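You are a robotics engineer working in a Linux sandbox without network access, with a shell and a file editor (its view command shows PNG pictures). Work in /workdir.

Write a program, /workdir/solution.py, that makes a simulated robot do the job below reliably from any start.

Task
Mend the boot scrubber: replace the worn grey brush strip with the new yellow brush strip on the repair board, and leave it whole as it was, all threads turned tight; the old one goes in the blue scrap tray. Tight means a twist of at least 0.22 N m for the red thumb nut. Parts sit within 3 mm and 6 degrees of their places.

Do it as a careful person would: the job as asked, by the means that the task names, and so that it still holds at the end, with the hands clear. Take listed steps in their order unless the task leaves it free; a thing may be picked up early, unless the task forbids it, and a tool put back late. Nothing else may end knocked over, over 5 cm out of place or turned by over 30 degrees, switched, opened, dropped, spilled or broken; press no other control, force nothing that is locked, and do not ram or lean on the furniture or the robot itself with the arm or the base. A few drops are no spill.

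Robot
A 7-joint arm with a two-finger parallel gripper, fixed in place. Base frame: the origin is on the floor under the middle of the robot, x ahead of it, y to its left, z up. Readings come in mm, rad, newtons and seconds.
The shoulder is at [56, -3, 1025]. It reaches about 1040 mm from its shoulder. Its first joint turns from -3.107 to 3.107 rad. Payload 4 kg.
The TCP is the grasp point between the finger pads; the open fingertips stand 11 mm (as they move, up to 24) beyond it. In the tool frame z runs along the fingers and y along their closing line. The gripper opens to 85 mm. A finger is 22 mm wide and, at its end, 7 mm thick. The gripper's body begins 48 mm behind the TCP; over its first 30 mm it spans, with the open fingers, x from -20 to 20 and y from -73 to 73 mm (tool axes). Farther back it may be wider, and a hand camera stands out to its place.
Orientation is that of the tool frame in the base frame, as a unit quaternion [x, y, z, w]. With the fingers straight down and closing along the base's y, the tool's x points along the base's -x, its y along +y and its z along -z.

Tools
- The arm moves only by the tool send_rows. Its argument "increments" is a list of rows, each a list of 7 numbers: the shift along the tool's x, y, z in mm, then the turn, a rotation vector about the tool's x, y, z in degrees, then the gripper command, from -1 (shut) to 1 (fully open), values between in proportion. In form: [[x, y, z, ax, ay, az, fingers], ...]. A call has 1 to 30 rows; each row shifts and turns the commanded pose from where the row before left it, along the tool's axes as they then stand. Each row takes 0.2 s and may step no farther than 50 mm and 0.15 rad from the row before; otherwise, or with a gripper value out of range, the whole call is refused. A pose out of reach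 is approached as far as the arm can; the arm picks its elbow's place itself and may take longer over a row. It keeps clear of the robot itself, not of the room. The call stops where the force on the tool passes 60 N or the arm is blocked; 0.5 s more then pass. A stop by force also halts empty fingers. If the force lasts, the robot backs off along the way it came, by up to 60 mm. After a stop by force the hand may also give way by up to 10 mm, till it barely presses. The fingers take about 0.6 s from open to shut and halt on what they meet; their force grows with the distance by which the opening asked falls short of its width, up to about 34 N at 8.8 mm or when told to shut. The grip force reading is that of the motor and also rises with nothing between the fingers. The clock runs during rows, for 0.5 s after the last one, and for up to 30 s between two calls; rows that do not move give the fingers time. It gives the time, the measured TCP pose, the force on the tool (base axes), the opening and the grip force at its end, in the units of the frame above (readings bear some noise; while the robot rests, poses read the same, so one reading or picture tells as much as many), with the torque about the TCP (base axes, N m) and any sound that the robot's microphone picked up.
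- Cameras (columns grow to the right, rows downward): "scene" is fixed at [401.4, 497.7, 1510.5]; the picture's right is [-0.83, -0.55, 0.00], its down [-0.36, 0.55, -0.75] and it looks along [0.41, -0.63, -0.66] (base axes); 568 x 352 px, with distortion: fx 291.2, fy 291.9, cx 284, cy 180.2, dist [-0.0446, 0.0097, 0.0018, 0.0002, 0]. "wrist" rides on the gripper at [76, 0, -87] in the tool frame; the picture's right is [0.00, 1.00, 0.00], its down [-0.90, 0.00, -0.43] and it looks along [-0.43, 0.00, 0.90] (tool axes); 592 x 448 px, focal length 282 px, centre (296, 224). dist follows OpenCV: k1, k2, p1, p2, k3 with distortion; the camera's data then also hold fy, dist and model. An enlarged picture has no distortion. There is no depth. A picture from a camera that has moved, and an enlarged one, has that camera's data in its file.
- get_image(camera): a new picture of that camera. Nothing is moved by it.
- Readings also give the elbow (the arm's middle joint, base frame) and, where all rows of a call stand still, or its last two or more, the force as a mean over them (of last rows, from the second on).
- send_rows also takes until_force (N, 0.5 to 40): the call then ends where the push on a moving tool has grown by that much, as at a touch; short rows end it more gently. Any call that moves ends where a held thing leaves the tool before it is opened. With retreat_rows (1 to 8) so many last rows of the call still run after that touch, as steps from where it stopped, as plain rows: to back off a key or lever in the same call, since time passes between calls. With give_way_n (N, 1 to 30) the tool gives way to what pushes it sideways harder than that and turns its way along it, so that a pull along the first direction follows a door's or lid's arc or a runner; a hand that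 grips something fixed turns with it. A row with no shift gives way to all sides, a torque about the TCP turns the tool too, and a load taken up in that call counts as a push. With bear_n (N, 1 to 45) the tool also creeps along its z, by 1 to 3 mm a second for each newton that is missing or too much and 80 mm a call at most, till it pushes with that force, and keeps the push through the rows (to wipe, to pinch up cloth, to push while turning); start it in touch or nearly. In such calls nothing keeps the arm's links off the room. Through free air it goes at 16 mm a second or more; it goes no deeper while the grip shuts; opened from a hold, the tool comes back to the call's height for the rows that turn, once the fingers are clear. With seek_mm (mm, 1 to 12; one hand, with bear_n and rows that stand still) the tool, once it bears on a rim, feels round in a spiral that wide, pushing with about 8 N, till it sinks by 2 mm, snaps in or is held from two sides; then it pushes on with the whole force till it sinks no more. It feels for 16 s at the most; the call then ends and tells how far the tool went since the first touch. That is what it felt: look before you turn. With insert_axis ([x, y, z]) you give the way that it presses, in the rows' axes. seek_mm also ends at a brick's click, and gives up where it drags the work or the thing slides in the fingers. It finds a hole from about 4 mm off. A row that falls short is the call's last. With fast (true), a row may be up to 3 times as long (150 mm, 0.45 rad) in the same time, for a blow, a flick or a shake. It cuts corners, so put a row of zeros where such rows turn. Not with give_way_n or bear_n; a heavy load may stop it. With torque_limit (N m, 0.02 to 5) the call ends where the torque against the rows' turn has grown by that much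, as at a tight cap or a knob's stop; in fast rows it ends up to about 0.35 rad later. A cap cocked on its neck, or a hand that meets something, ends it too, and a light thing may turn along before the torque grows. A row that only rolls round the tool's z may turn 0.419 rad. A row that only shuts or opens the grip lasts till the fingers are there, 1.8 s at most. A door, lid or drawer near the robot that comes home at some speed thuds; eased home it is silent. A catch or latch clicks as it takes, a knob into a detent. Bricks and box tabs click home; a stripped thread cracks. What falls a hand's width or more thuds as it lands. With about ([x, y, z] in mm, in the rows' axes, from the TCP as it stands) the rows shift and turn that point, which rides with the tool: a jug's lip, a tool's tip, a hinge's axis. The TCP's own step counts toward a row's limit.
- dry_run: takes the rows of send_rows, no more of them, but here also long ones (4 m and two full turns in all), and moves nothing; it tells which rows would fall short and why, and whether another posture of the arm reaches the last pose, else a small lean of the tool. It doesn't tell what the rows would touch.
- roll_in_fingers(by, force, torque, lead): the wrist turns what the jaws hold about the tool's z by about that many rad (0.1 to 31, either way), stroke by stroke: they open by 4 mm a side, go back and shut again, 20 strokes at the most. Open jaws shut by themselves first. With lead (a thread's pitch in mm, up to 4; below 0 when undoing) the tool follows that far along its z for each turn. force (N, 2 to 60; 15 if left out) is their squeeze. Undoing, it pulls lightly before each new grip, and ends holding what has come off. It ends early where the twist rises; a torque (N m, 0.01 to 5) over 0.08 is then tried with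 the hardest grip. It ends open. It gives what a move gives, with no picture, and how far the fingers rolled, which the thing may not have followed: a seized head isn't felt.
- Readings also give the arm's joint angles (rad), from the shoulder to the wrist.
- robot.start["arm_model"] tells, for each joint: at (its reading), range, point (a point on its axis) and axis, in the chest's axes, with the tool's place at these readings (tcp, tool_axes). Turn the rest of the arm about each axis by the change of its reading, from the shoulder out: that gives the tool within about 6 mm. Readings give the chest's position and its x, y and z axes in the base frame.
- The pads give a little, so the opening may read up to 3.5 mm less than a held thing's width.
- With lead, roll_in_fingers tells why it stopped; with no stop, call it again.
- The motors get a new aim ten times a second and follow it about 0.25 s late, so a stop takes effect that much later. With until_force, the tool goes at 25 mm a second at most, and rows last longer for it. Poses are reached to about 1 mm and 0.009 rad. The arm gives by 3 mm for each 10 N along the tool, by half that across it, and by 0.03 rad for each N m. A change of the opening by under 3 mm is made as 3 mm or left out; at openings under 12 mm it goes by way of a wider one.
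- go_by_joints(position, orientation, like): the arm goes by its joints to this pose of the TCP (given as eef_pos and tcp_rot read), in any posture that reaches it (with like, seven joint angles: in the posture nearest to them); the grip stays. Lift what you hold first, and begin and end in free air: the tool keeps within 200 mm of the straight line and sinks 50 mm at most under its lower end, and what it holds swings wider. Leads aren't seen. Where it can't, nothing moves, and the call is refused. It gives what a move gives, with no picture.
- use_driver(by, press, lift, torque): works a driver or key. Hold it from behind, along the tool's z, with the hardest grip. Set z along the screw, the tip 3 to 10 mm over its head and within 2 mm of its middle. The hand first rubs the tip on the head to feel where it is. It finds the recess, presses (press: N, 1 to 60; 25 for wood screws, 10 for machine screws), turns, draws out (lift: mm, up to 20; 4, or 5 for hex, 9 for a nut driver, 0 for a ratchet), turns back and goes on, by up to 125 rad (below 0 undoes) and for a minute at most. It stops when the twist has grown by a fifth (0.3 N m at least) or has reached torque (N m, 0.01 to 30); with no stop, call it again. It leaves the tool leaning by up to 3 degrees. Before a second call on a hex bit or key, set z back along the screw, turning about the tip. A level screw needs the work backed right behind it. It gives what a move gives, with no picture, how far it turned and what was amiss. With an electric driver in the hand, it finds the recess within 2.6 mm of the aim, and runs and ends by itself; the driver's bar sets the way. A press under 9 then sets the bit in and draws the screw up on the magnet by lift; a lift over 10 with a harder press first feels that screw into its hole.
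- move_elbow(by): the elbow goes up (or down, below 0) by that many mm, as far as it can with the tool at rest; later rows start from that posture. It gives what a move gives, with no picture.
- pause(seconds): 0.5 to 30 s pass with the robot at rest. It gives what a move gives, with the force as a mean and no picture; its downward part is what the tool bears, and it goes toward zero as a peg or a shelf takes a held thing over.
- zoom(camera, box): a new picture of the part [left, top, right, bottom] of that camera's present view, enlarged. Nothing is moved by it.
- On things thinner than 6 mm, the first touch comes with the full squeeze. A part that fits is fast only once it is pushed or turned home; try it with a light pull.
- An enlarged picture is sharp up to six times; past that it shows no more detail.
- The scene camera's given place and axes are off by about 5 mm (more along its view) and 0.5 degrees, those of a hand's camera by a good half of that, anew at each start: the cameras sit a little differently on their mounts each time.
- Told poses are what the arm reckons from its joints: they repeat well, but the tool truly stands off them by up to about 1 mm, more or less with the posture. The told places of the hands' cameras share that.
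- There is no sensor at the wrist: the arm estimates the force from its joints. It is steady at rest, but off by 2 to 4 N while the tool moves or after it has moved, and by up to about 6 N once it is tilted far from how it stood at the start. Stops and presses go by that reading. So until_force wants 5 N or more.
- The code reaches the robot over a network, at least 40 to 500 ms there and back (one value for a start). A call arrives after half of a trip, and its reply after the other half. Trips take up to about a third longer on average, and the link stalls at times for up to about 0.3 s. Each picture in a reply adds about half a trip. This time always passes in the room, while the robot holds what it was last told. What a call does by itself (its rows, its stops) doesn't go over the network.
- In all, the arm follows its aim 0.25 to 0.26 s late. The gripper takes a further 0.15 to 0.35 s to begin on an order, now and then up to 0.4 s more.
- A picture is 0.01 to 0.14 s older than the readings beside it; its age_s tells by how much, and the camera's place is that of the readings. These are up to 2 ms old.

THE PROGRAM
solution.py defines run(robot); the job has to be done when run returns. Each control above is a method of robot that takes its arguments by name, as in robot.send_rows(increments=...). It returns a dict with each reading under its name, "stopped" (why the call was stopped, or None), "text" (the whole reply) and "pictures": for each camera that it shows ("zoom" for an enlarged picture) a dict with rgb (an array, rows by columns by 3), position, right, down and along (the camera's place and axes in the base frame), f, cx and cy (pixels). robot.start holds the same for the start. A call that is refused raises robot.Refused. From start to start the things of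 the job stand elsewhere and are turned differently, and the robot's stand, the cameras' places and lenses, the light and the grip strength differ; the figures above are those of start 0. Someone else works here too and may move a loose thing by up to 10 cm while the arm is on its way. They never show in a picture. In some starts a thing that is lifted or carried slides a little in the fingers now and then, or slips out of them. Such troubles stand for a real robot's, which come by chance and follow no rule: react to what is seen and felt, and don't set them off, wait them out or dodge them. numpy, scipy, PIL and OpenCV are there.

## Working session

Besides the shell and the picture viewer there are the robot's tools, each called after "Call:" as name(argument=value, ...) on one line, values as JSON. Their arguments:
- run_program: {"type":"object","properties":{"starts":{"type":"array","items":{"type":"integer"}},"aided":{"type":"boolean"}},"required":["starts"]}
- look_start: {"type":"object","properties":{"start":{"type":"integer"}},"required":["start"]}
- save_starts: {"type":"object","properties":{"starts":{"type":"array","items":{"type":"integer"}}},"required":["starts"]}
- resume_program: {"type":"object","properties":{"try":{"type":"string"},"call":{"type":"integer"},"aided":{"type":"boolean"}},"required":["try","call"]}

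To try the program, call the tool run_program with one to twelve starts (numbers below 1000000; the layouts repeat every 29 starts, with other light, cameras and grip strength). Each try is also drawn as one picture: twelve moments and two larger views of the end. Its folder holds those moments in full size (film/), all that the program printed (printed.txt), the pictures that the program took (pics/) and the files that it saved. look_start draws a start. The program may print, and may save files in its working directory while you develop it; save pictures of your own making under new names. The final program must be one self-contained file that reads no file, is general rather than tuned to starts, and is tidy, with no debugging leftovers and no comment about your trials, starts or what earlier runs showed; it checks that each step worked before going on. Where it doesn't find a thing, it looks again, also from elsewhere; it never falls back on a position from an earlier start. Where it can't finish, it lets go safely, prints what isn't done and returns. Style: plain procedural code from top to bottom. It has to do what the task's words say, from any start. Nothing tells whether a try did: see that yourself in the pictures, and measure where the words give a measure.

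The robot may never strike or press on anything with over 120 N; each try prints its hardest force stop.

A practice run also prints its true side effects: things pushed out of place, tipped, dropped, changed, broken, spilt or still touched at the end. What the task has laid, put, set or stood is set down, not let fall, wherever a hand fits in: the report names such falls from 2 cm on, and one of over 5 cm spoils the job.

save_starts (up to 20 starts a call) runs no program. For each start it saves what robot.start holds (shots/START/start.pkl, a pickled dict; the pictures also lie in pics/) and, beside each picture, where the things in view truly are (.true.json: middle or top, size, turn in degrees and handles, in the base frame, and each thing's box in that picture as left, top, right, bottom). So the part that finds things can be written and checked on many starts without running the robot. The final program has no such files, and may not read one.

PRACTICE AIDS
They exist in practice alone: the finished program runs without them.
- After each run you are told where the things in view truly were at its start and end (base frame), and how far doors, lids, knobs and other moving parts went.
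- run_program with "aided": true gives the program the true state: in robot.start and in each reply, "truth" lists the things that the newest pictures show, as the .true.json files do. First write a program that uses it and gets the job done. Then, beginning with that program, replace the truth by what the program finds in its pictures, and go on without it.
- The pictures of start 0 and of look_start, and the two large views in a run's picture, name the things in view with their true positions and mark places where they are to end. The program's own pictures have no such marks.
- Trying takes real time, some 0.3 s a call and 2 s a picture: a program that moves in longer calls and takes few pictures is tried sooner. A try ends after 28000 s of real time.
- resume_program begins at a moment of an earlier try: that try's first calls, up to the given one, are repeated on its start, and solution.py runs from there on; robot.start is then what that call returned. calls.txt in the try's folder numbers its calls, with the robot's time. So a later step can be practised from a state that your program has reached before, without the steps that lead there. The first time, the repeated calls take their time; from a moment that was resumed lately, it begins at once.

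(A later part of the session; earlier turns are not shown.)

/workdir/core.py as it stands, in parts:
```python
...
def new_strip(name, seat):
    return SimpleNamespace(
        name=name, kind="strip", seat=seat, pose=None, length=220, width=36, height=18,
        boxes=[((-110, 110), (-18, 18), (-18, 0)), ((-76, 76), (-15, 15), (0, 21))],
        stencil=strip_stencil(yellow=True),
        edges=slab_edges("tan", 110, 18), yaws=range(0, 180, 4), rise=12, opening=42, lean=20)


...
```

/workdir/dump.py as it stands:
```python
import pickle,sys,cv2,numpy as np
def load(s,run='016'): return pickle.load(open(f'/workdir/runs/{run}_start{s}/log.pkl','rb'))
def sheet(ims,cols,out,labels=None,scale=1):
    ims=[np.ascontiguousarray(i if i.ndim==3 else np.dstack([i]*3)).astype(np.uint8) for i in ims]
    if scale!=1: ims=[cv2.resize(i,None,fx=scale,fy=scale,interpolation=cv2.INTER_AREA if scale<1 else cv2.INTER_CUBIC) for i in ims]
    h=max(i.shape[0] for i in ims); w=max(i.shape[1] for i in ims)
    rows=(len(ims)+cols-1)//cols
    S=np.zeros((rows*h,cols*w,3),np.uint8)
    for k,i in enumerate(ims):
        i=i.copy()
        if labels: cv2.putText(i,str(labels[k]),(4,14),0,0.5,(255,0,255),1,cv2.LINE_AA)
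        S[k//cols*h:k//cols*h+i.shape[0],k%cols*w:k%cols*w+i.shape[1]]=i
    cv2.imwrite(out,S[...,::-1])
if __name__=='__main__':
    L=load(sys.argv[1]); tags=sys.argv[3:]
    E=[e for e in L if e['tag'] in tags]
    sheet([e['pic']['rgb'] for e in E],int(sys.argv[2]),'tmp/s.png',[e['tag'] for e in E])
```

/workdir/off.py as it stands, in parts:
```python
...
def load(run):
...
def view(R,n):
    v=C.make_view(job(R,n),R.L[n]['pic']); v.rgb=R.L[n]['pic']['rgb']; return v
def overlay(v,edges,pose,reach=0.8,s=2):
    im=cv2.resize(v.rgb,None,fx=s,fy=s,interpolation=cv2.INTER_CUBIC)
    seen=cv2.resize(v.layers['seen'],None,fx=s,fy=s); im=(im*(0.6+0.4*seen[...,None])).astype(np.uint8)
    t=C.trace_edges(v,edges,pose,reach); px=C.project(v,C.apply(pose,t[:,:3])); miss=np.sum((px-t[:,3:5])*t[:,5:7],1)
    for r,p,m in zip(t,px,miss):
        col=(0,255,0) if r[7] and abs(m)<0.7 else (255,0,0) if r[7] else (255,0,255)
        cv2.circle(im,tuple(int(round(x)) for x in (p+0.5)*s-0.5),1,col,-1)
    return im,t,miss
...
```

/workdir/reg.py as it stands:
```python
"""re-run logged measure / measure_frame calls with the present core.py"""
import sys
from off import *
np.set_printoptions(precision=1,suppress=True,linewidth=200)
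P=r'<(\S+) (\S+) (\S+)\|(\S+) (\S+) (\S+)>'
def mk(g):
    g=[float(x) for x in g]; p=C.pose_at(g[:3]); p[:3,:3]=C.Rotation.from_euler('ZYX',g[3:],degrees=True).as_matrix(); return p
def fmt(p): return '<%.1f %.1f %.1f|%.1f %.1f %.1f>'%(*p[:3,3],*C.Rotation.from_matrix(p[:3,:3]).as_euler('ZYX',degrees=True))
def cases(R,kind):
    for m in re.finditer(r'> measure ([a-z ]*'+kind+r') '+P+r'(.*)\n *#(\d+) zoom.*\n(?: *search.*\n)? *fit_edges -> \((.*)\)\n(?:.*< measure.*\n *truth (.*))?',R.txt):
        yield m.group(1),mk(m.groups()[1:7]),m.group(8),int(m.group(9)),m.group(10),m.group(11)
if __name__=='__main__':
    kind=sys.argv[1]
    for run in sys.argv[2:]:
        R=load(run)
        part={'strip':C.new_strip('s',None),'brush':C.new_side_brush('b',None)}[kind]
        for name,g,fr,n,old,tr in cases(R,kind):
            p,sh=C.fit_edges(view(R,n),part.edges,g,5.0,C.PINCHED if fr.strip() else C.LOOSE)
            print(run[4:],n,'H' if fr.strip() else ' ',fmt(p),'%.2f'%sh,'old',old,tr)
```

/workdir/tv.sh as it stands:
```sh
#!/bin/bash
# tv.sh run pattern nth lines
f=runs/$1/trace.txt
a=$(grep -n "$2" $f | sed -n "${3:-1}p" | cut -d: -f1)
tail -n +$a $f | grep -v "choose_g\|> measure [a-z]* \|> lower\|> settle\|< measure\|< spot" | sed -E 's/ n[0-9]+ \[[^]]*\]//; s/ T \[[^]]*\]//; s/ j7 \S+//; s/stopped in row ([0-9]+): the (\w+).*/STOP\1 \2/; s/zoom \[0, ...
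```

```bash
cd /workdir; a=$(grep -n "#176 " runs/022_start17/trace.txt | cut -d: -f1); ./tv.sh 022_start17 "#176 " 1 30; echo ------; ./tv.sh 022_start23 "#192 " 1 36; echo -----; ./tv.sh 022_start4 "#305 " 1 22
```

```text
 #176 t433 <587.0 -15.1 918.0|-29.5 -0.2 0.1> F [1.0, 0.8, -1.5] o 33.8
 #177 zoom [232, 247, 354, 339] search -> (<587.1 -14.2 908.9|0.0 0.0 0.0>,0.84) fit (<586.9 -14.5 908.7|0.0 -0.0 -0.3>,1.00) truth [587.0, -14.0, 899.0] 0.0 0 [891.0, 908.0]
 #178 t435 <586.1 -15.7 917.6|-30.0 -0.2 0.1> F [0.6, 0.6, -2.1] o 33.8
 #179 t437 <586.8 -14.8 886.9|-29.9 -0.1 0.1> F [1.5, 0.6, -1.0] o 0.0 heard: thud STOP7 held
 #180 t439 <586.8 -14.8 886.9|-30.0 -0.2 0.1> F [1.5, 0.6, -0.9] o 46.1
 > pick_up left thumb nut
 > reach_for left thumb nut
 #181 t441 <586.4 -14.5 917.9|-30.0 -0.2 0.1> F [-0.1, 1.2, -0.7] o 46.1
 #182 t442 <586.4 -14.5 917.6|-30.0 -0.2 0.1> F [-0.1, 1.2, -0.7] o 46.1
 #183 t444 <586.7 -14.9 918.4|-0.3 0.0 0.2> F [0.0, 1.5, -0.4] o 46.1
 #184 zoom [241, 215, 342, 291] search -> (<577.7 -14.1 877.6|0.0 0.0 0.0>,0.05) fit (<587.0 -15.5 892.9|0.0 -2.7 -1.8>,0.19)
 > find left thumb nut
 #185 t446 <537.4 -14.1 960.4|0.0 -20.0 -0.1> F [0.1, 1.0, -1.6] o 46.1
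 #186 pic
 > spot left thumb nut [586.71, -14.13, 877.58] 200 search -> (<544.7 16.9 777.0|0.0 0.0 0.0>,0.87) search -> (<588.7 -96.1 875.3|0.0 0.0 0.0>,0.49)
 #187 zoom [214, 194, 314, 270] search -> (<545.2 16.9 777.0|0.0 0.0 0.0>,0.86) fit (<544.6 17.3 777.3|0.0 0.0 1.2>,1.00) truth [544.0, 18.0, 767.0] 122.0 180 [759.0, 776.0] truth [544.0, 18.0, 767.0] 122.0 180 [759.0, 776.0]
 #188 t450 <544.6 18.0 917.7|0.0 0.0 0.0> F [-0.9, 1.3, -1.1] o 46.1
 #189 zoom [244, 154, 344, 230] search -> (<545.1 17.3 777.3|0.0 0.0 0.0>,0.92) fit (<545.1 17.2 778.4|0.0 -0.4 -0.2>,1.00) truth [544.0, 18.0, 767.0] 122.0 180 [759.0, 776.0]
 #190 t452 <544.9 16.8 918.0|-0.1 0.0 0.0> F [-0.5, 1.0, -1.0] o 46.1
 #191 t458 <544.7 16.9 810.4|-0.1 0.0 0.0> F [0.4, 0.2, -1.2] o 46.1 < lower 0.97
 #192 zoom [240, 222, 344, 302] search -> (<545.6 17.7 778.4|0.0 0.0 0.0>,0.87) fit (<545.0 17.7 777.7|-0.0 0.1 -0.2>,1.00) truth [544.0, 18.0, 767.0] 122.0 180 [759.0, 776.0]
 #193 t460 <544.8 16.8 809.5|-0.1 0.0 0.0> F [0.5, 0.4, -1.0] o 46.1
 #194 t461 <544.4 17.9 808.5|0.5 0.0 0.0> F [0.4, 0.2, -1.6] o 46.1
 #195 t463 <545.6 18.4 786.6|-0.1 0.1 -0.0> F [0.9, 2.1, -1.6] o 46.1 < lower -0.15
 #196 zoom [233, 247, 355, 340] search -> (<545.5 17.7 777.7|0.0 0.0 0.0>,0.77) fit (<545.1 17.7 777.6|-0.0 0.1 -0.1>,1.00) truth [544.0, 18.0, 767.0] 122.0 180 [759.0, 776.0]
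 #197 t466 <545.7 18.4 786.9|-0.1 0.0 0.0> F [1.2, 2.1, -1.5] o 33.8
 #198 t469 <545.6 17.9 918.1|-0.1 0.0 0.0> F [1.1, 0.6, -1.8] o 33.8
 > park 
 > set_down <586.2 -14.8 777.0|-0.1 0.0 0.0>

------

 #192 t360 <556.2 -332.2 964.3|-0.1 -14.8 -0.2> F [0.7, 1.0, -2.2] o 30.1
 #193 pic fit (<556.0 -332.2 954.9|-0.0 -0.0 -0.2>,0.98) truth [556.0, -322.0, 918.0] 90.0 1 [882.0, 955.0]
 #194 t361 <556.4 -332.3 964.2|-0.1 -14.8 -0.2> F [0.7, 1.0, -2.3] o 30.1
 #195 t363 <557.4 -332.5 927.5|-0.1 -14.6 0.1> F [0.6, 1.6, 0.5] o 0.0 heard: thud STOP8 held
 #196 t365 <557.4 -332.4 927.6|-0.1 -14.7 0.1> F [0.5, 1.6, 0.4] o 43.5
 > pick_up right side brush
 > reach_for right side brush
 #197 t366 <557.4 -332.3 927.5|-0.1 -14.7 0.1> F [0.6, 1.6, 0.5] o 43.5
 #198 t367 <557.5 -332.4 927.5|-0.1 -14.7 0.1> F [0.6, 1.6, 0.5] o 43.5
 #199 pic fit (<557.1 -331.6 831.6|-0.1 0.1 -0.0>,1.00) truth [557.0, -321.0, 795.0] 90.0 0 [759.0, 831.0]
 #200 t368 <557.1 -331.3 916.9|-0.1 -15.1 0.0> F [0.7, 1.0, 0.8] o 43.5
 #201 t371 <557.4 -331.4 862.4|-0.1 -15.1 0.0> F [2.3, 0.6, -0.4] o 43.5 < lower -0.24
 #202 pic fit (<557.4 -331.6 831.5|-0.1 0.1 -0.0>,1.00) truth [557.0, -321.0, 795.0] 90.0 0 [759.0, 831.0]
 #203 t373 <557.1 -331.6 840.7|-0.1 -15.1 -0.1> F [1.4, -0.3, 0.2] o 43.5 < lower 0.22
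 #204 pic fit (<557.3 -331.6 831.2|-0.1 -0.0 -0.0>,1.00) truth [557.0, -321.0, 795.0] 90.0 0 [759.0, 831.0]
 #205 t375 <556.9 -331.8 841.0|-0.1 -15.2 0.0> F [0.8, -0.3, 0.3] o 30.1
 #206 t377 <556.4 -331.7 885.8|-0.1 -15.1 -0.1> F [1.0, 1.7, -0.3] o 0.0 STOP5 held
 #207 t378 <556.5 -331.8 885.9|-0.1 -15.1 -0.1> F [0.8, 1.6, -0.3] o 44.8
 > pick_up right side brush
 > reach_for right side brush
 #208 t380 <556.5 -331.9 917.2|-0.1 -15.2 -0.1> F [1.6, 0.6, -1.0] o 44.8
 #209 t380 <556.7 -332.0 917.8|-0.1 -15.2 -0.1> F [1.5, 0.5, -1.0] o 44.8
 #210 t381 <556.6 -332.0 917.6|-0.1 -15.1 -0.1> F [1.5, 0.4, -1.0] o 44.8
 #211 pic fit (<557.1 -331.5 831.3|-0.2 0.1 -0.0>,1.00) truth [557.0, -321.0, 795.0] 90.0 0 [759.0, 831.0]
 #212 t383 <556.7 -331.0 916.4|-0.1 -15.1 -0.1> F [1.2, 0.3, -0.8] o 44.8
 #213 t386 <557.5 -330.7 862.2|-0.1 -14.7 0.3> F [1.5, 0.3, -0.3] o 44.8 < lower -0.11
 #214 pic fit (<557.2 -331.5 831.3|-0.2 0.0 0.0>,1.00) truth [557.0, -321.0, 795.0] 90.0 0 [759.0, 831.0]
 #215 t387 <557.6 -330.8 862.6|-0.1 -14.7 0.3> F [1.5, 0.2, -0.2] o 44.8
 #216 t388 <557.3 -331.8 862.5|-0.6 -15.2 -0.2> F [1.0, 0.0, -0.4] o 44.8
 #217 t390 <556.9 -331.4 839.7|-0.1 -15.1 -0.1> F [1.3, 1.7, 0.2] o 44.8 < lower -0.60
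 #218 pic fit (<557.0 -331.7 831.2|-0.2 -0.1 0.0>,1.00) truth [557.0, -321.0, 795.0] 90.0 0 [759.0, 831.0]
 #219 t392 <556.8 -331.0 840.5|-0.1 -14.9 0.0> F [1.3, 1.0, -0.8] o 30.1
 #220 t395 <556.7 -331.3 964.3|-0.1 -14.8 0.0> F [0.1, 2.0, -3.4] o 30.1
 > park 
 > set_down <556.4 -332.2 831.4|-0.1 0.0 0.0>

-----

 #305 pic fit (<656.1 -382.6 832.4|0.1 0.0 0.0>,1.00) truth [656.0, -373.0, 795.0] 90.0 0 [759.0, 831.0]
 #306 t565 <655.8 -382.5 842.2|-0.0 -15.3 0.2> F [1.1, -0.8, 0.6] o 43.5 < lower 0.80
 #307 pic fit (<656.1 -382.5 832.4|0.1 -0.1 0.0>,1.00) truth [656.0, -373.0, 795.0] 90.0 0 [759.0, 831.0]
 #308 t567 <655.6 -382.7 842.5|-0.0 -15.3 0.2> F [-0.1, -1.1, 0.8] o 30.0
 #309 t569 <655.9 -382.7 908.2|-0.0 -15.4 0.1> F [-0.5, 0.0, 1.2] o 0.0 STOP6 held
 #310 t570 <656.3 -382.5 908.3|-0.0 -15.3 0.1> F [0.8, -1.3, -0.6] o 44.5
 > pick_up right side brush
 > reach_for right side brush
 #311 t571 <655.9 -382.7 918.1|-0.0 -15.3 0.1> F [0.2, -1.7, -1.0] o 44.5
 #312 t572 <655.9 -382.8 917.9|-0.0 -15.3 0.1> F [0.1, -1.7, -1.1] o 44.5
 #313 t573 <655.9 -382.8 918.0|-0.0 -15.3 0.1> F [0.2, -1.6, -1.2] o 44.5
 #314 pic fit (<656.8 -384.2 832.7|-0.6 -0.2 0.0>,1.00) truth [657.0, -374.0, 795.0] 89.0 0 [759.0, 831.0]
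 #315 t575 <657.3 -384.3 918.1|-0.4 -14.7 -0.3> F [0.4, -1.1, 1.1] o 44.5
 #316 t578 <657.3 -383.9 863.4|-0.5 -14.8 0.2> F [0.5, -1.9, 1.7] o 44.5 < lower -0.31
 #317 pic fit (<656.9 -384.4 832.2|-0.5 0.0 0.0>,1.00) truth [657.0, -374.0, 795.0] 89.0 0 [759.0, 831.0]
 #318 t580 <656.8 -384.6 841.3|-0.5 -15.3 0.1> F [0.5, -2.0, 1.6] o 44.5 < lower 0.10
 #319 pic fit (<657.0 -384.2 832.5|-0.5 -0.1 0.0>,1.00) truth [657.0, -374.0, 795.0] 89.0 0 [759.0, 831.0]
 #320 t582 <656.7 -384.5 841.2|-0.5 -15.3 0.1> F [1.0, -2.0, 1.5] o 30.0
 #321 t585 <657.2 -384.3 965.4|-0.5 -15.3 0.1> F [0.8, -1.6, -3.0] o 30.0
 > put_in_seat right side brush
 > sight_frame right side brush
```

```bash
cd /workdir; ./tv.sh 022_start3 "^> handle worn strip" 1 50; echo; ./tv.sh 022_start17 "^> handle worn strip" 1 50
```

```text
> handle worn strip put_in_tray
 > pick_up worn strip
 > reach_for worn strip
 #218 t448 <599.7 -39.9 960.1|-0.3 -19.8 0.2> F [-0.3, -0.1, -1.6] o 43.5
 #219 t452 <623.7 -39.9 917.1|-89.7 -20.1 0.4> F [0.5, -0.5, 0.4] o 43.5
 #220 pic fit (<623.5 -39.6 786.2|90.1 0.7 -0.0>,1.00) truth [623.0, -41.0, 785.0] -90.0 0 [767.0, 804.0]
 #221 t453 <623.9 -39.9 918.3|-89.7 -19.9 -0.1> F [1.5, -1.3, -1.8] o 43.5
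 #222 t458 <623.5 -39.2 841.2|-89.7 -19.9 -0.1> F [1.7, 0.2, 0.2] o 43.5 < lower 0.05
 #223 pic fit (<623.4 -39.6 786.7|90.1 0.2 0.0>,1.00) truth [623.0, -41.0, 785.0] -90.0 0 [767.0, 804.0]
 #224 t461 <623.6 -39.0 798.1|-90.3 -19.9 0.0> F [1.8, 0.4, -0.4] o 43.5 < lower -0.56
 #225 pic fit (<623.3 -39.8 786.6|90.1 0.0 0.0>,0.82) truth [623.0, -41.0, 785.0] -90.0 0 [767.0, 804.0]
 #226 t463 <623.7 -39.0 798.4|-90.4 -20.0 -0.0> F [1.9, 0.2, -0.7] o 36.0
 #227 t466 <623.4 -39.0 917.4|-90.4 -20.0 -0.0> F [0.3, -0.5, -2.5] o 36.0
 > put_in_tray worn strip
 #228 t470 <622.5 238.5 917.9|0.3 -19.9 0.1> F [2.2, 0.7, -0.6] o 36.0
 #229 pic fit (<624.0 236.6 916.4|-178.4 -6.5 -0.1>,0.84) truth [623.0, 237.0, 904.0] 1.0 0 [885.0, 923.0]
 #230 t476 <623.3 239.9 824.5|-1.0 -26.4 -0.2> F [-0.8, -0.5, -0.6] o 36.0 < lower -1.02
 #231 pic fit (<623.4 238.3 789.3|0.0 0.0 0.0>,0.95) truth [625.0, 237.0, 774.0] -90.0 0 [759.0, 789.0]
 #232 t478 <623.1 240.1 793.5|-1.1 -26.6 0.0> F [0.2, -1.4, 1.8] o 36.0 STOP9 force
 #233 t480 <623.9 239.9 793.4|-1.2 -26.6 0.0> F [-0.1, 0.6, -0.1] o 36.0 STOP3 force < lower 17.88
 < put_in_tray False
 > park 
 > set_down <470.3 -235.6 777.6|90.1 0.0 0.0>
 #234 t483 <624.0 238.8 917.8|-1.2 -26.6 0.0> F [-0.4, -1.2, -1.8] o 36.0
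 #235 t488 <472.7 -233.4 915.8|-91.0 -26.4 0.2> F [2.0, 0.4, -2.0] o 36.0
 #236 pic fit (<472.5 -236.7 906.0|89.0 -0.6 -0.1>,0.83) truth [472.0, -237.0, 905.0] -91.0 0 [886.0, 923.0]
 #237 t489 <470.9 -232.1 918.2|-89.9 -27.0 -0.2> F [1.3, 0.3, -3.7] o 36.0
 #238 t494 <471.4 -232.6 817.8|-90.1 -26.8 0.4> F [-0.5, -2.1, -0.5] o 36.0 STOP22 force
 #239 t496 <471.1 -232.3 817.7|-90.0 -26.8 0.4> F [0.0, 0.3, -2.5] o 36.0 STOP2 force < lower 38.33
 #240 t498 <471.4 -232.7 887.0|-89.8 -27.0 0.1> F [-0.8, 0.2, -0.1] o 25.2 STOP7 held
 #241 t499 <471.5 -232.7 887.1|-89.7 -27.0 -0.1> F [-0.6, 0.0, -0.3] o 42.3
 > pick_up worn strip
 > reach_for worn strip
 #242 t500 <471.1 -232.5 917.5|-89.7 -27.0 -0.1> F [0.5, -0.8, 0.2] o 42.3
 #243 t502 <471.1 -232.5 917.2|-89.7 -27.0 -0.1> F [0.5, -0.8, 0.2] o 42.3
 #244 t503 <471.5 -236.3 918.0|-89.8 -20.1 0.1> F [0.2, -0.3, -2.6] o 42.3
 #245 pic fit (<477.2 -236.1 882.2|90.6 6.1 0.0>,0.33)
 > find worn strip
 #246 t507 <420.8 -236.1 959.5|0.1 -20.3 0.2> F [0.1, -0.1, 0.0] o 42.3
 #247 pic
 > spot worn strip [471.27, -236.07, 877.2] 200 search -> (<469.3 -236.1 777.6|92.0 0.0 0.0>,0.99) search -> (<469.3 -236.1 785.6|92.0 0.0 0.0>,0.98) fit (<469.6 -235.6 778.3|90.2 0.0 0.0>,0.98) truth [469.0, -235.0, 777.0] -90.0 
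 #248 t511 <468.7 -235.8 917.0|94.5 -19.6 -12.9> F [1.1, -1.8, 0.6] o 42.3
 #249 pic fit (<469.7 -235.9 778.3|-89.9 -0.2 0.0>,0.94) truth [469.0, -235.0, 777.0] -90.0 0 [759.0, 796.0]
 #250 t513 <467.4 -236.4 917.2|94.4 -19.4 -12.7> F [1.2, -0.9, 0.7] o 42.3
 #251 t517 <468.2 -234.8 833.4|94.4 -19.6 -12.7> F [0.7, 1.2, 0.1] o 42.3 < lower 0.10
 #252 pic fit (<469.6 -235.5 778.5|-89.9 -0.5 0.0>,0.89) truth [469.0, -235.0, 777.0] -90.0 0 [759.0, 796.0]
 #253 t520 <467.6 -235.6 803.0|94.5 -19.6 -13.1> F [-1.0, 0.4, 1.7] o 42.3 STOP9 force
 #254 t522 <467.5 -236.2 802.9|94.3 -19.4 -12.8> F [-0.2, -0.3, 0.6] o 42.3 STOP2 force < lower 12.41
 > find worn strip



> handle worn strip put_in_tray
 > pick_up worn strip
 > reach_for worn strip
 #246 t565 <700.1 -91.5 960.3|-0.2 -19.8 0.0> F [1.1, 0.3, -1.0] o 43.6
 #247 t568 <723.6 -90.5 917.7|-89.9 -20.0 0.1> F [-0.2, 1.6, 0.3] o 43.6
 #248 pic fit (<723.0 -89.3 786.5|89.9 0.7 -0.0>,1.00) truth [723.0, -90.0, 785.0] -90.0 0 [767.0, 804.0]
 #249 t570 <722.9 -89.3 917.8|-89.8 -19.8 0.0> F [0.5, 1.3, 0.0] o 43.6
 #250 t575 <723.2 -90.5 841.6|-90.4 -20.3 0.3> F [0.6, 2.5, -0.5] o 43.6 < lower 0.12
 #251 pic fit (<723.1 -89.6 787.1|89.9 0.1 -0.0>,1.00) truth [723.0, -90.0, 785.0] -90.0 0 [767.0, 804.0]
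 #252 t579 <722.6 -89.5 798.8|-90.2 -19.8 -0.0> F [0.6, 2.5, -1.9] o 43.6 < lower -0.30
 #253 pic fit (<723.2 -89.7 786.5|89.9 0.0 0.0>,0.84) truth [723.0, -90.0, 785.0] -90.0 0 [767.0, 804.0]
 #254 t581 <722.7 -89.4 799.3|-90.2 -19.8 -0.0> F [0.3, 2.5, -1.8] o 36.0
 #255 t584 <723.2 -89.3 918.6|-90.4 -19.8 -0.0> F [-0.2, 1.9, -2.2] o 36.0
 > put_in_tray worn strip
 #256 t588 <724.2 187.4 916.7|0.1 -19.6 -0.0> F [-0.7, 1.8, -2.3] o 36.0
 #257 pic fit (<726.6 185.7 916.0|-178.9 -7.5 -0.0>,0.83) truth [724.0, 188.0, 902.0] 0.0 0 [883.0, 922.0]
 #258 t594 <722.1 189.4 825.1|-0.8 -27.0 -0.2> F [-0.6, 1.6, -2.3] o 36.0 < lower 0.49
 #259 pic fit (<725.7 187.7 789.4|0.0 0.0 0.0>,0.95) truth [725.0, 188.0, 774.0] -90.0 0 [759.0, 789.0]
 #260 t597 <723.0 188.5 794.1|-1.4 -27.2 0.1> F [-0.5, 2.2, -1.3] o 36.0 STOP9 force
 #261 t599 <723.5 188.4 794.0|-1.4 -27.3 0.1> F [0.0, 1.8, -2.2] o 36.0 STOP3 force < lower 19.39
 < put_in_tray False
 > park 
 > set_down <574.2 -278.8 778.0|89.9 0.0 0.0>
 #262 t602 <723.1 188.4 917.8|-1.4 -27.2 0.1> F [-0.4, 1.8, -3.2] o 36.0
 #263 t607 <578.6 -277.0 918.1|-90.6 -27.2 0.2> F [-0.5, 2.1, -1.9] o 36.0
 #264 pic fit (<578.7 -279.5 907.6|89.5 -0.7 -0.1>,0.81) truth [578.0, -280.0, 905.0] -91.0 0 [887.0, 924.0]
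 #265 t609 <574.2 -276.6 918.3|-90.4 -27.4 -0.3> F [-0.2, 2.8, -2.3] o 36.0
 #266 t614 <573.4 -277.0 816.1|-90.3 -28.4 0.8> F [0.2, 1.0, -2.0] o 36.0 STOP23 force
 #267 t616 <573.8 -277.0 816.6|-90.0 -28.2 0.2> F [0.0, 1.9, -1.6] o 36.0 STOP2 force < lower 36.12
 #268 t619 <574.0 -276.9 918.0|-90.0 -28.2 0.0> F [-0.1, 1.5, -4.4] o 36.0
 < set_down False
> let_go 
 > park 
 > set_down <574.2 -278.8 778.0|89.9 0.0 0.0>
 #269 t620 <574.0 -276.9 917.7|-90.0 -28.2 0.0> F [-0.1, 1.5, -4.4] o 36.0
 #270 pic fit (<573.8 -279.6 907.6|90.0 0.4 0.1>,0.83) truth [574.0, -280.0, 905.0] -90.0 1 [885.0, 926.0]
 #271 t622 <575.2 -275.6 917.8|-90.0 -27.5 0.2> F [-0.8, 1.3, -3.0] o 36.0
 #272 t628 <575.1 -276.0 816.4|-90.1 -27.8 0.7> F [-1.6, 1.5, -1.0] o 36.0 STOP23 force
 #273 t630 <575.5 -275.6 816.4|-90.2 -27.9 0.8> F [-0.6, 2.3, -0.3] o 36.0 STOP3 force < lower 36.21
 #274 t632 <575.5 -275.8 917.9|-90.2 -27.9 -0.0> F [0.8, 1.2, -3.1] o 36.0
 < set_down False
 #275 t638 <575.5 -276.6 816.9|-90.3 -27.9 0.7> F [-0.8, 2.5, -1.0] o 36.0 STOP23 force
 #276 t640 <575.4 -276.7 816.7|-90.4 -27.9 0.7> F [-1.0, 2.4, -1.0] o 36.0 STOP2 force < lower 56.65
 #277 t641 <575.3 -276.7 817.1|-90.1 -27.8 0.0> F [-1.0, 1.5, -0.4] o 50.0
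 #278 t643 <575.8 -276.0 918.3|-90.1 -27.7 0.1> F [1.1, 1.8, -0.8] o 50.0
 #279 t647 <620.4 -90.1 1039.5|-0.1 -20.0 -0.2> F [-0.2, 2.5, -1.7] o 50.0
```

View /workdir/start0/pics/000_scene.png

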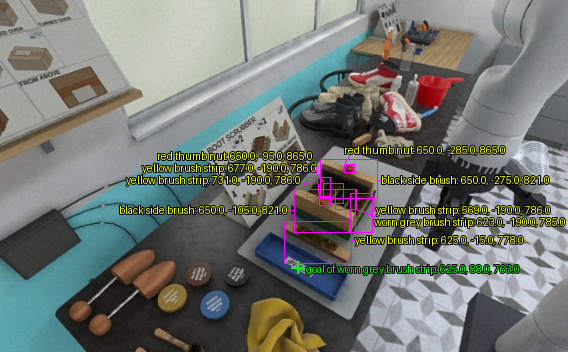

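```bash
cd /workdir; grep -A12 "> map_board" runs/022_start23/trace.txt | cut -c1-150;  grep -A12 "> map_board" runs/022_start17/trace.txt | cut -c1-150; cat shots/0/pics/000_scene.true.json | tr -d ' \n' | cut -c1-2500
```

```text
  > map_board 
    #29 t48 n2 [0.0, 0.0, -5.1, 0.0, 0.0, 0.0] <576.9 -42.7 916.5|0.0 -0.1 -0.2> F [-0.1, 2.1, 1.2] T [-0.26, -0.11, -0.01] o 85.1 j7 0.05
    #30 t51 n13 [-67.1, 317.7, -124.0, 0.2, 19.9, 0.1] <491.5 -361.0 1029.5|-0.0 -19.9 0.1> F [0.9, 1.0, 0.1] T [-0.19, 0.21, -0.1] o 85.1 j7 0.92
    #31 zoom [0, 0, 592, 448]
    #32 t54 n9 [-1.2, -220.9, -0.0, -0.1, 0.1, 0.0] <490.1 -139.4 1029.0|0.1 -19.9 0.1> F [1.0, 0.2, 0.0] T [0.0, 0.12, 0.15] o 85.1 j7 0.47
    #33 zoom [0, 0, 592, 448]
    #34 t56 n9 [0.7, -219.3, 0.1, -0.2, 0.1, 0.1] <491.5 80.0 1029.6|0.0 -19.9 0.0> F [2.2, 1.3, 0.1] T [-0.13, 0.27, -0.02] o 85.1 j7 -0.36
    #35 zoom [0, 0, 592, 448]
  > find scrap tray
    #36 t58 n4 [8.1, 10.1, 77.6, -0.0, 0.1, 0.1] <525.1 68.3 959.3|0.1 -20.0 -0.1> F [1.7, 1.4, 0.2] T [-0.31, 0.22, -0.05] o 85.1 j7 -0.43
    #37 zoom [0, 0, 592, 448]
    > spot scrap tray [575.59, 69.8, 759.38] 200
      search -> (<575.6 135.8 789.4|0.0 0.0 0.0>,0.89)
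  > map_board 
    #29 t59 n2 [-0.0, -0.0, -3.4, 0.0, 0.0, 0.0] <725.9 7.0 918.3|-0.1 -0.1 0.3> F [0.6, -1.4, -1.6] T [0.34, 0.03, 0.16] o 85.3 j7 -0.12
    #30 t62 n13 [-66.1, 317.4, -124.4, -0.3, 19.9, -0.1] <640.5 -311.1 1030.0|0.0 -19.7 -0.1> F [0.0, 0.7, -2.2] T [0.05, -0.09, 0.29] o 85.3 j7 0.42
    #31 zoom [0, 0, 592, 448]
    #32 t66 n9 [-0.4, -220.4, -0.4, 0.1, 0.3, 0.1] <639.5 -89.9 1030.6|-0.0 -20.1 0.1> F [-0.4, 0.5, -2.4] T [0.13, -0.33, 0.26] o 85.3 j7 0.01
    #33 zoom [0, 0, 592, 448]
    #34 t69 n9 [0.6, -219.2, 1.1, -0.1, -0.1, 0.1] <641.6 129.7 1029.4|0.1 -20.3 -0.4> F [-0.8, 0.2, -2.7] T [0.0, -0.27, 0.21] o 85.3 j7 -0.51
    #35 zoom [0, 0, 592, 448]
  > find scrap tray
    #36 t72 n4 [7.9, 10.1, 76.8, 0.3, -0.3, 0.1] <675.0 119.1 959.6|-0.2 -19.8 0.3> F [-0.1, 1.3, -2.6] T [-0.06, -0.15, 0.17] o 85.3 j7 -0.50
    #37 zoom [0, 0, 592, 448]
    > spot scrap tray [725.51, 119.21, 760.05] 200
      search -> (<725.5 185.2 790.0|0.0 0.0 0.0>,0.90)
{"time_s":0.0,"things":[{"name":"yellowbrushstrip","centre":[569.0,-190.0,786.0],"size":[220.0,36.0,39.0],"yaw":-90.0,"tilt":0,"foot_top_z":[767.0,806.0],"box":[350,193,372,232]},{"name":"yellowbrushstrip","centre":[625.0,-15.0,778.0],"size":[220.0,36.0,39.0],"yaw":0.0,"tilt":0,"foot_top_z":[759.0,798.0],"box":[284,221,351,263]},{"name":"yellowbrushstrip","centre":[677.0,-190.0,786.0],"size":[220.0,36.0,39.0],"yaw":-90.0,"tilt":0,"foot_top_z":[767.0,806.0],"box":[323,183,343,203]},{"name":"yellowbrushstrip","centre":[731.0,-190.0,786.0],"size":[220.0,36.0,39.0],"yaw":-90.0,"tilt":0,"foot_top_z":[767.0,806.0],"box":[307,177,330,197]},{"name":"blacksidebrush","centre":[650.0,-105.0,821.0],"size":[51.0,200.0,72.0],"yaw":-90.0,"tilt":0,"foot_top_z":[785.0,857.0],"box":[294,189,355,232]},{"name":"blacksidebrush","centre":[650.0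,-275.0,821.0],"size":[51.0,200.0,72.0],"yaw":90.0,"tilt":0,"foot_top_z":[785.0,857.0],"box":[320,159,377,198]},{"name":"redthumbnut","centre":[650.0,-95.0,865.0],"size":[34.0,34.0,17.0],"yaw":-90.0,"tilt":0,"foot_top_z":[857.0,874.0],"box":[319,196,330,205]},{"name":"redthumbnut","centre":[650.0,-285.0,865.0],"size":[34.0,34.0,17.0],"yaw":-90.0,"tilt":0,"foot_top_z":[857.0,874.0],"box":[344,164,354,172]},{"name":"worngreybrushstrip","centre":[623.0,-190.0,785.0],"size":[220.0,36.0,37.0],"yaw":-90.0,"tilt":0,"foot_top_z":[767.0,804.0],"box":[335,189,356,209]},{"name":"scraptray","top":[625.0,88.0,763.0],"size":[79.0,264.0],"yaw":-90.0}]}
```

```bash
cd /workdir; python3 -c "
from off import *
ims=[];lab=[]
for r in ('022_start23','022_start17','022_start3'):
    R=load(r)
    for n in (31,33,35):
        if n in R.L: ims.append(R.L[n]['pic']['rgb']); lab.append(r[4:]+' %d'%n)
sheet(ims,3,'tmp/s.png',lab,1)
"
```

```text
(no output)
```

View /workdir/tmp/s.png

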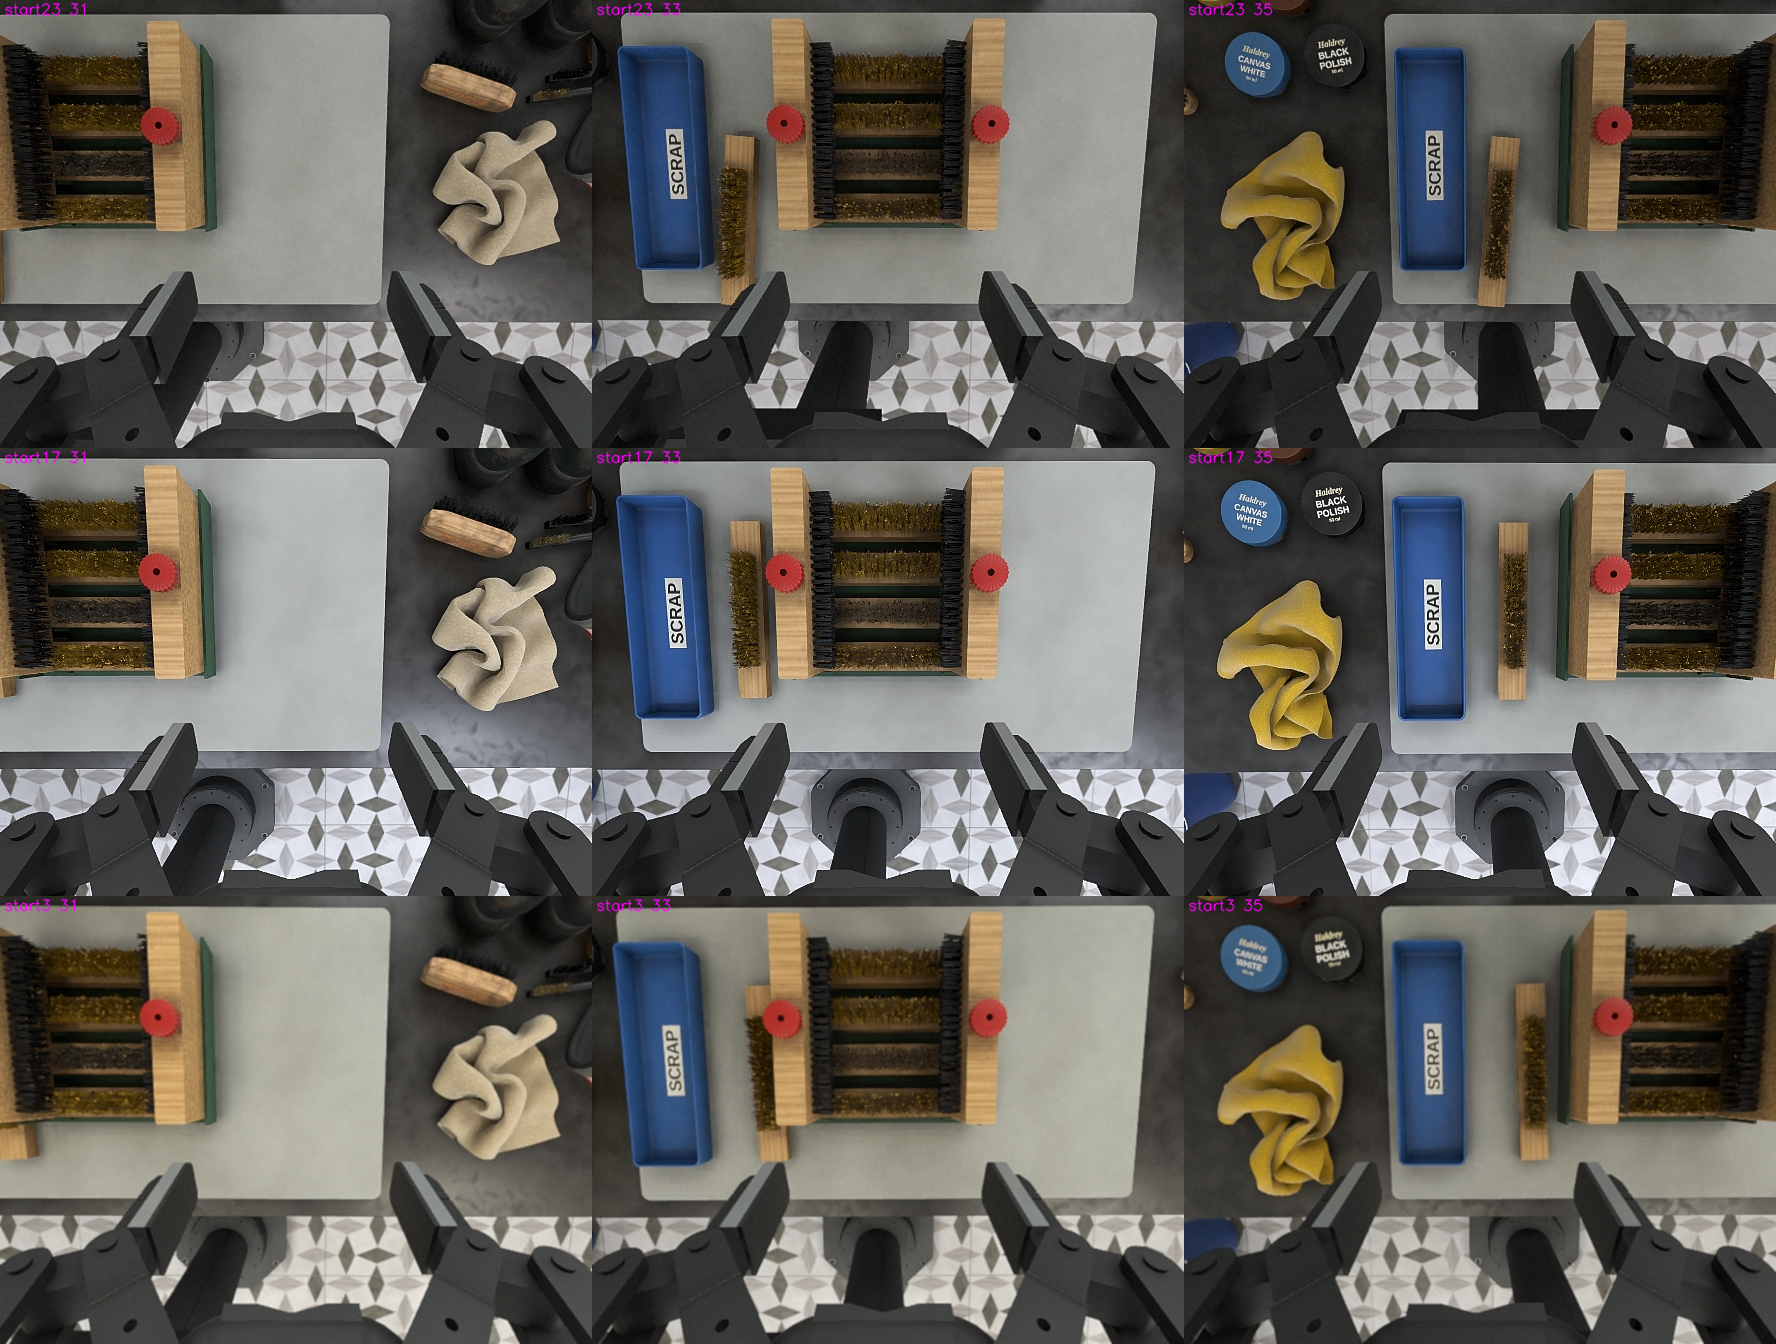

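```bash
cd /workdir; cat > tmp/h.py <<'E'
import sys; sys.path.insert(0,'/workdir')
from reg import *
part=C.new_strip('s',None); ims=[];lab=[]
for run,n in (('022_start3',229),('022_start3',225),('022_start17',257),('022_start0',None)):
    R=load(run)
    cs=[c for c in cases(R,'strip') if (c[3]==n or n is None and c[2].strip() and c[0].startswith('new'))]
    name,g,fr,n,old,tr=cs[0]
    v=view(R,n); im,t,m=overlay(v,part.edges,g,5.0,1.5); ims.append(im); lab.append(run+' %d'%n); print(fmt(g),old,tr)
sheet(ims,2,'tmp/s.png',lab,1)
E
python3 tmp/h.py
```

```text
<623.3 238.5 906.1|-179.6 0.0 -0.1> <624.0 236.6 916.4|-178.4 -6.5 -0.1>,0.84 [623.0, 237.0, 904.0] 1.0 0 [885.0, 923.0]
<623.4 -39.6 786.7|90.1 0.0 0.0> <623.3 -39.8 786.6|90.1 0.0 0.0>,0.82 [623.0, -41.0, 785.0] -90.0 0 [767.0, 804.0]
<724.5 187.4 903.9|-179.9 -0.2 0.0> <726.6 185.7 916.0|-178.9 -7.5 -0.0>,0.83 [724.0, 188.0, 902.0] 0.0 0 [883.0, 922.0]
<623.8 -190.3 829.3|-90.3 -0.1 0.0> <623.9 -189.7 829.1|-90.5 -0.2 -0.0>,0.89 [624.0, -190.0, 830.0] -91.0 0 [809.0, 850.0]
```

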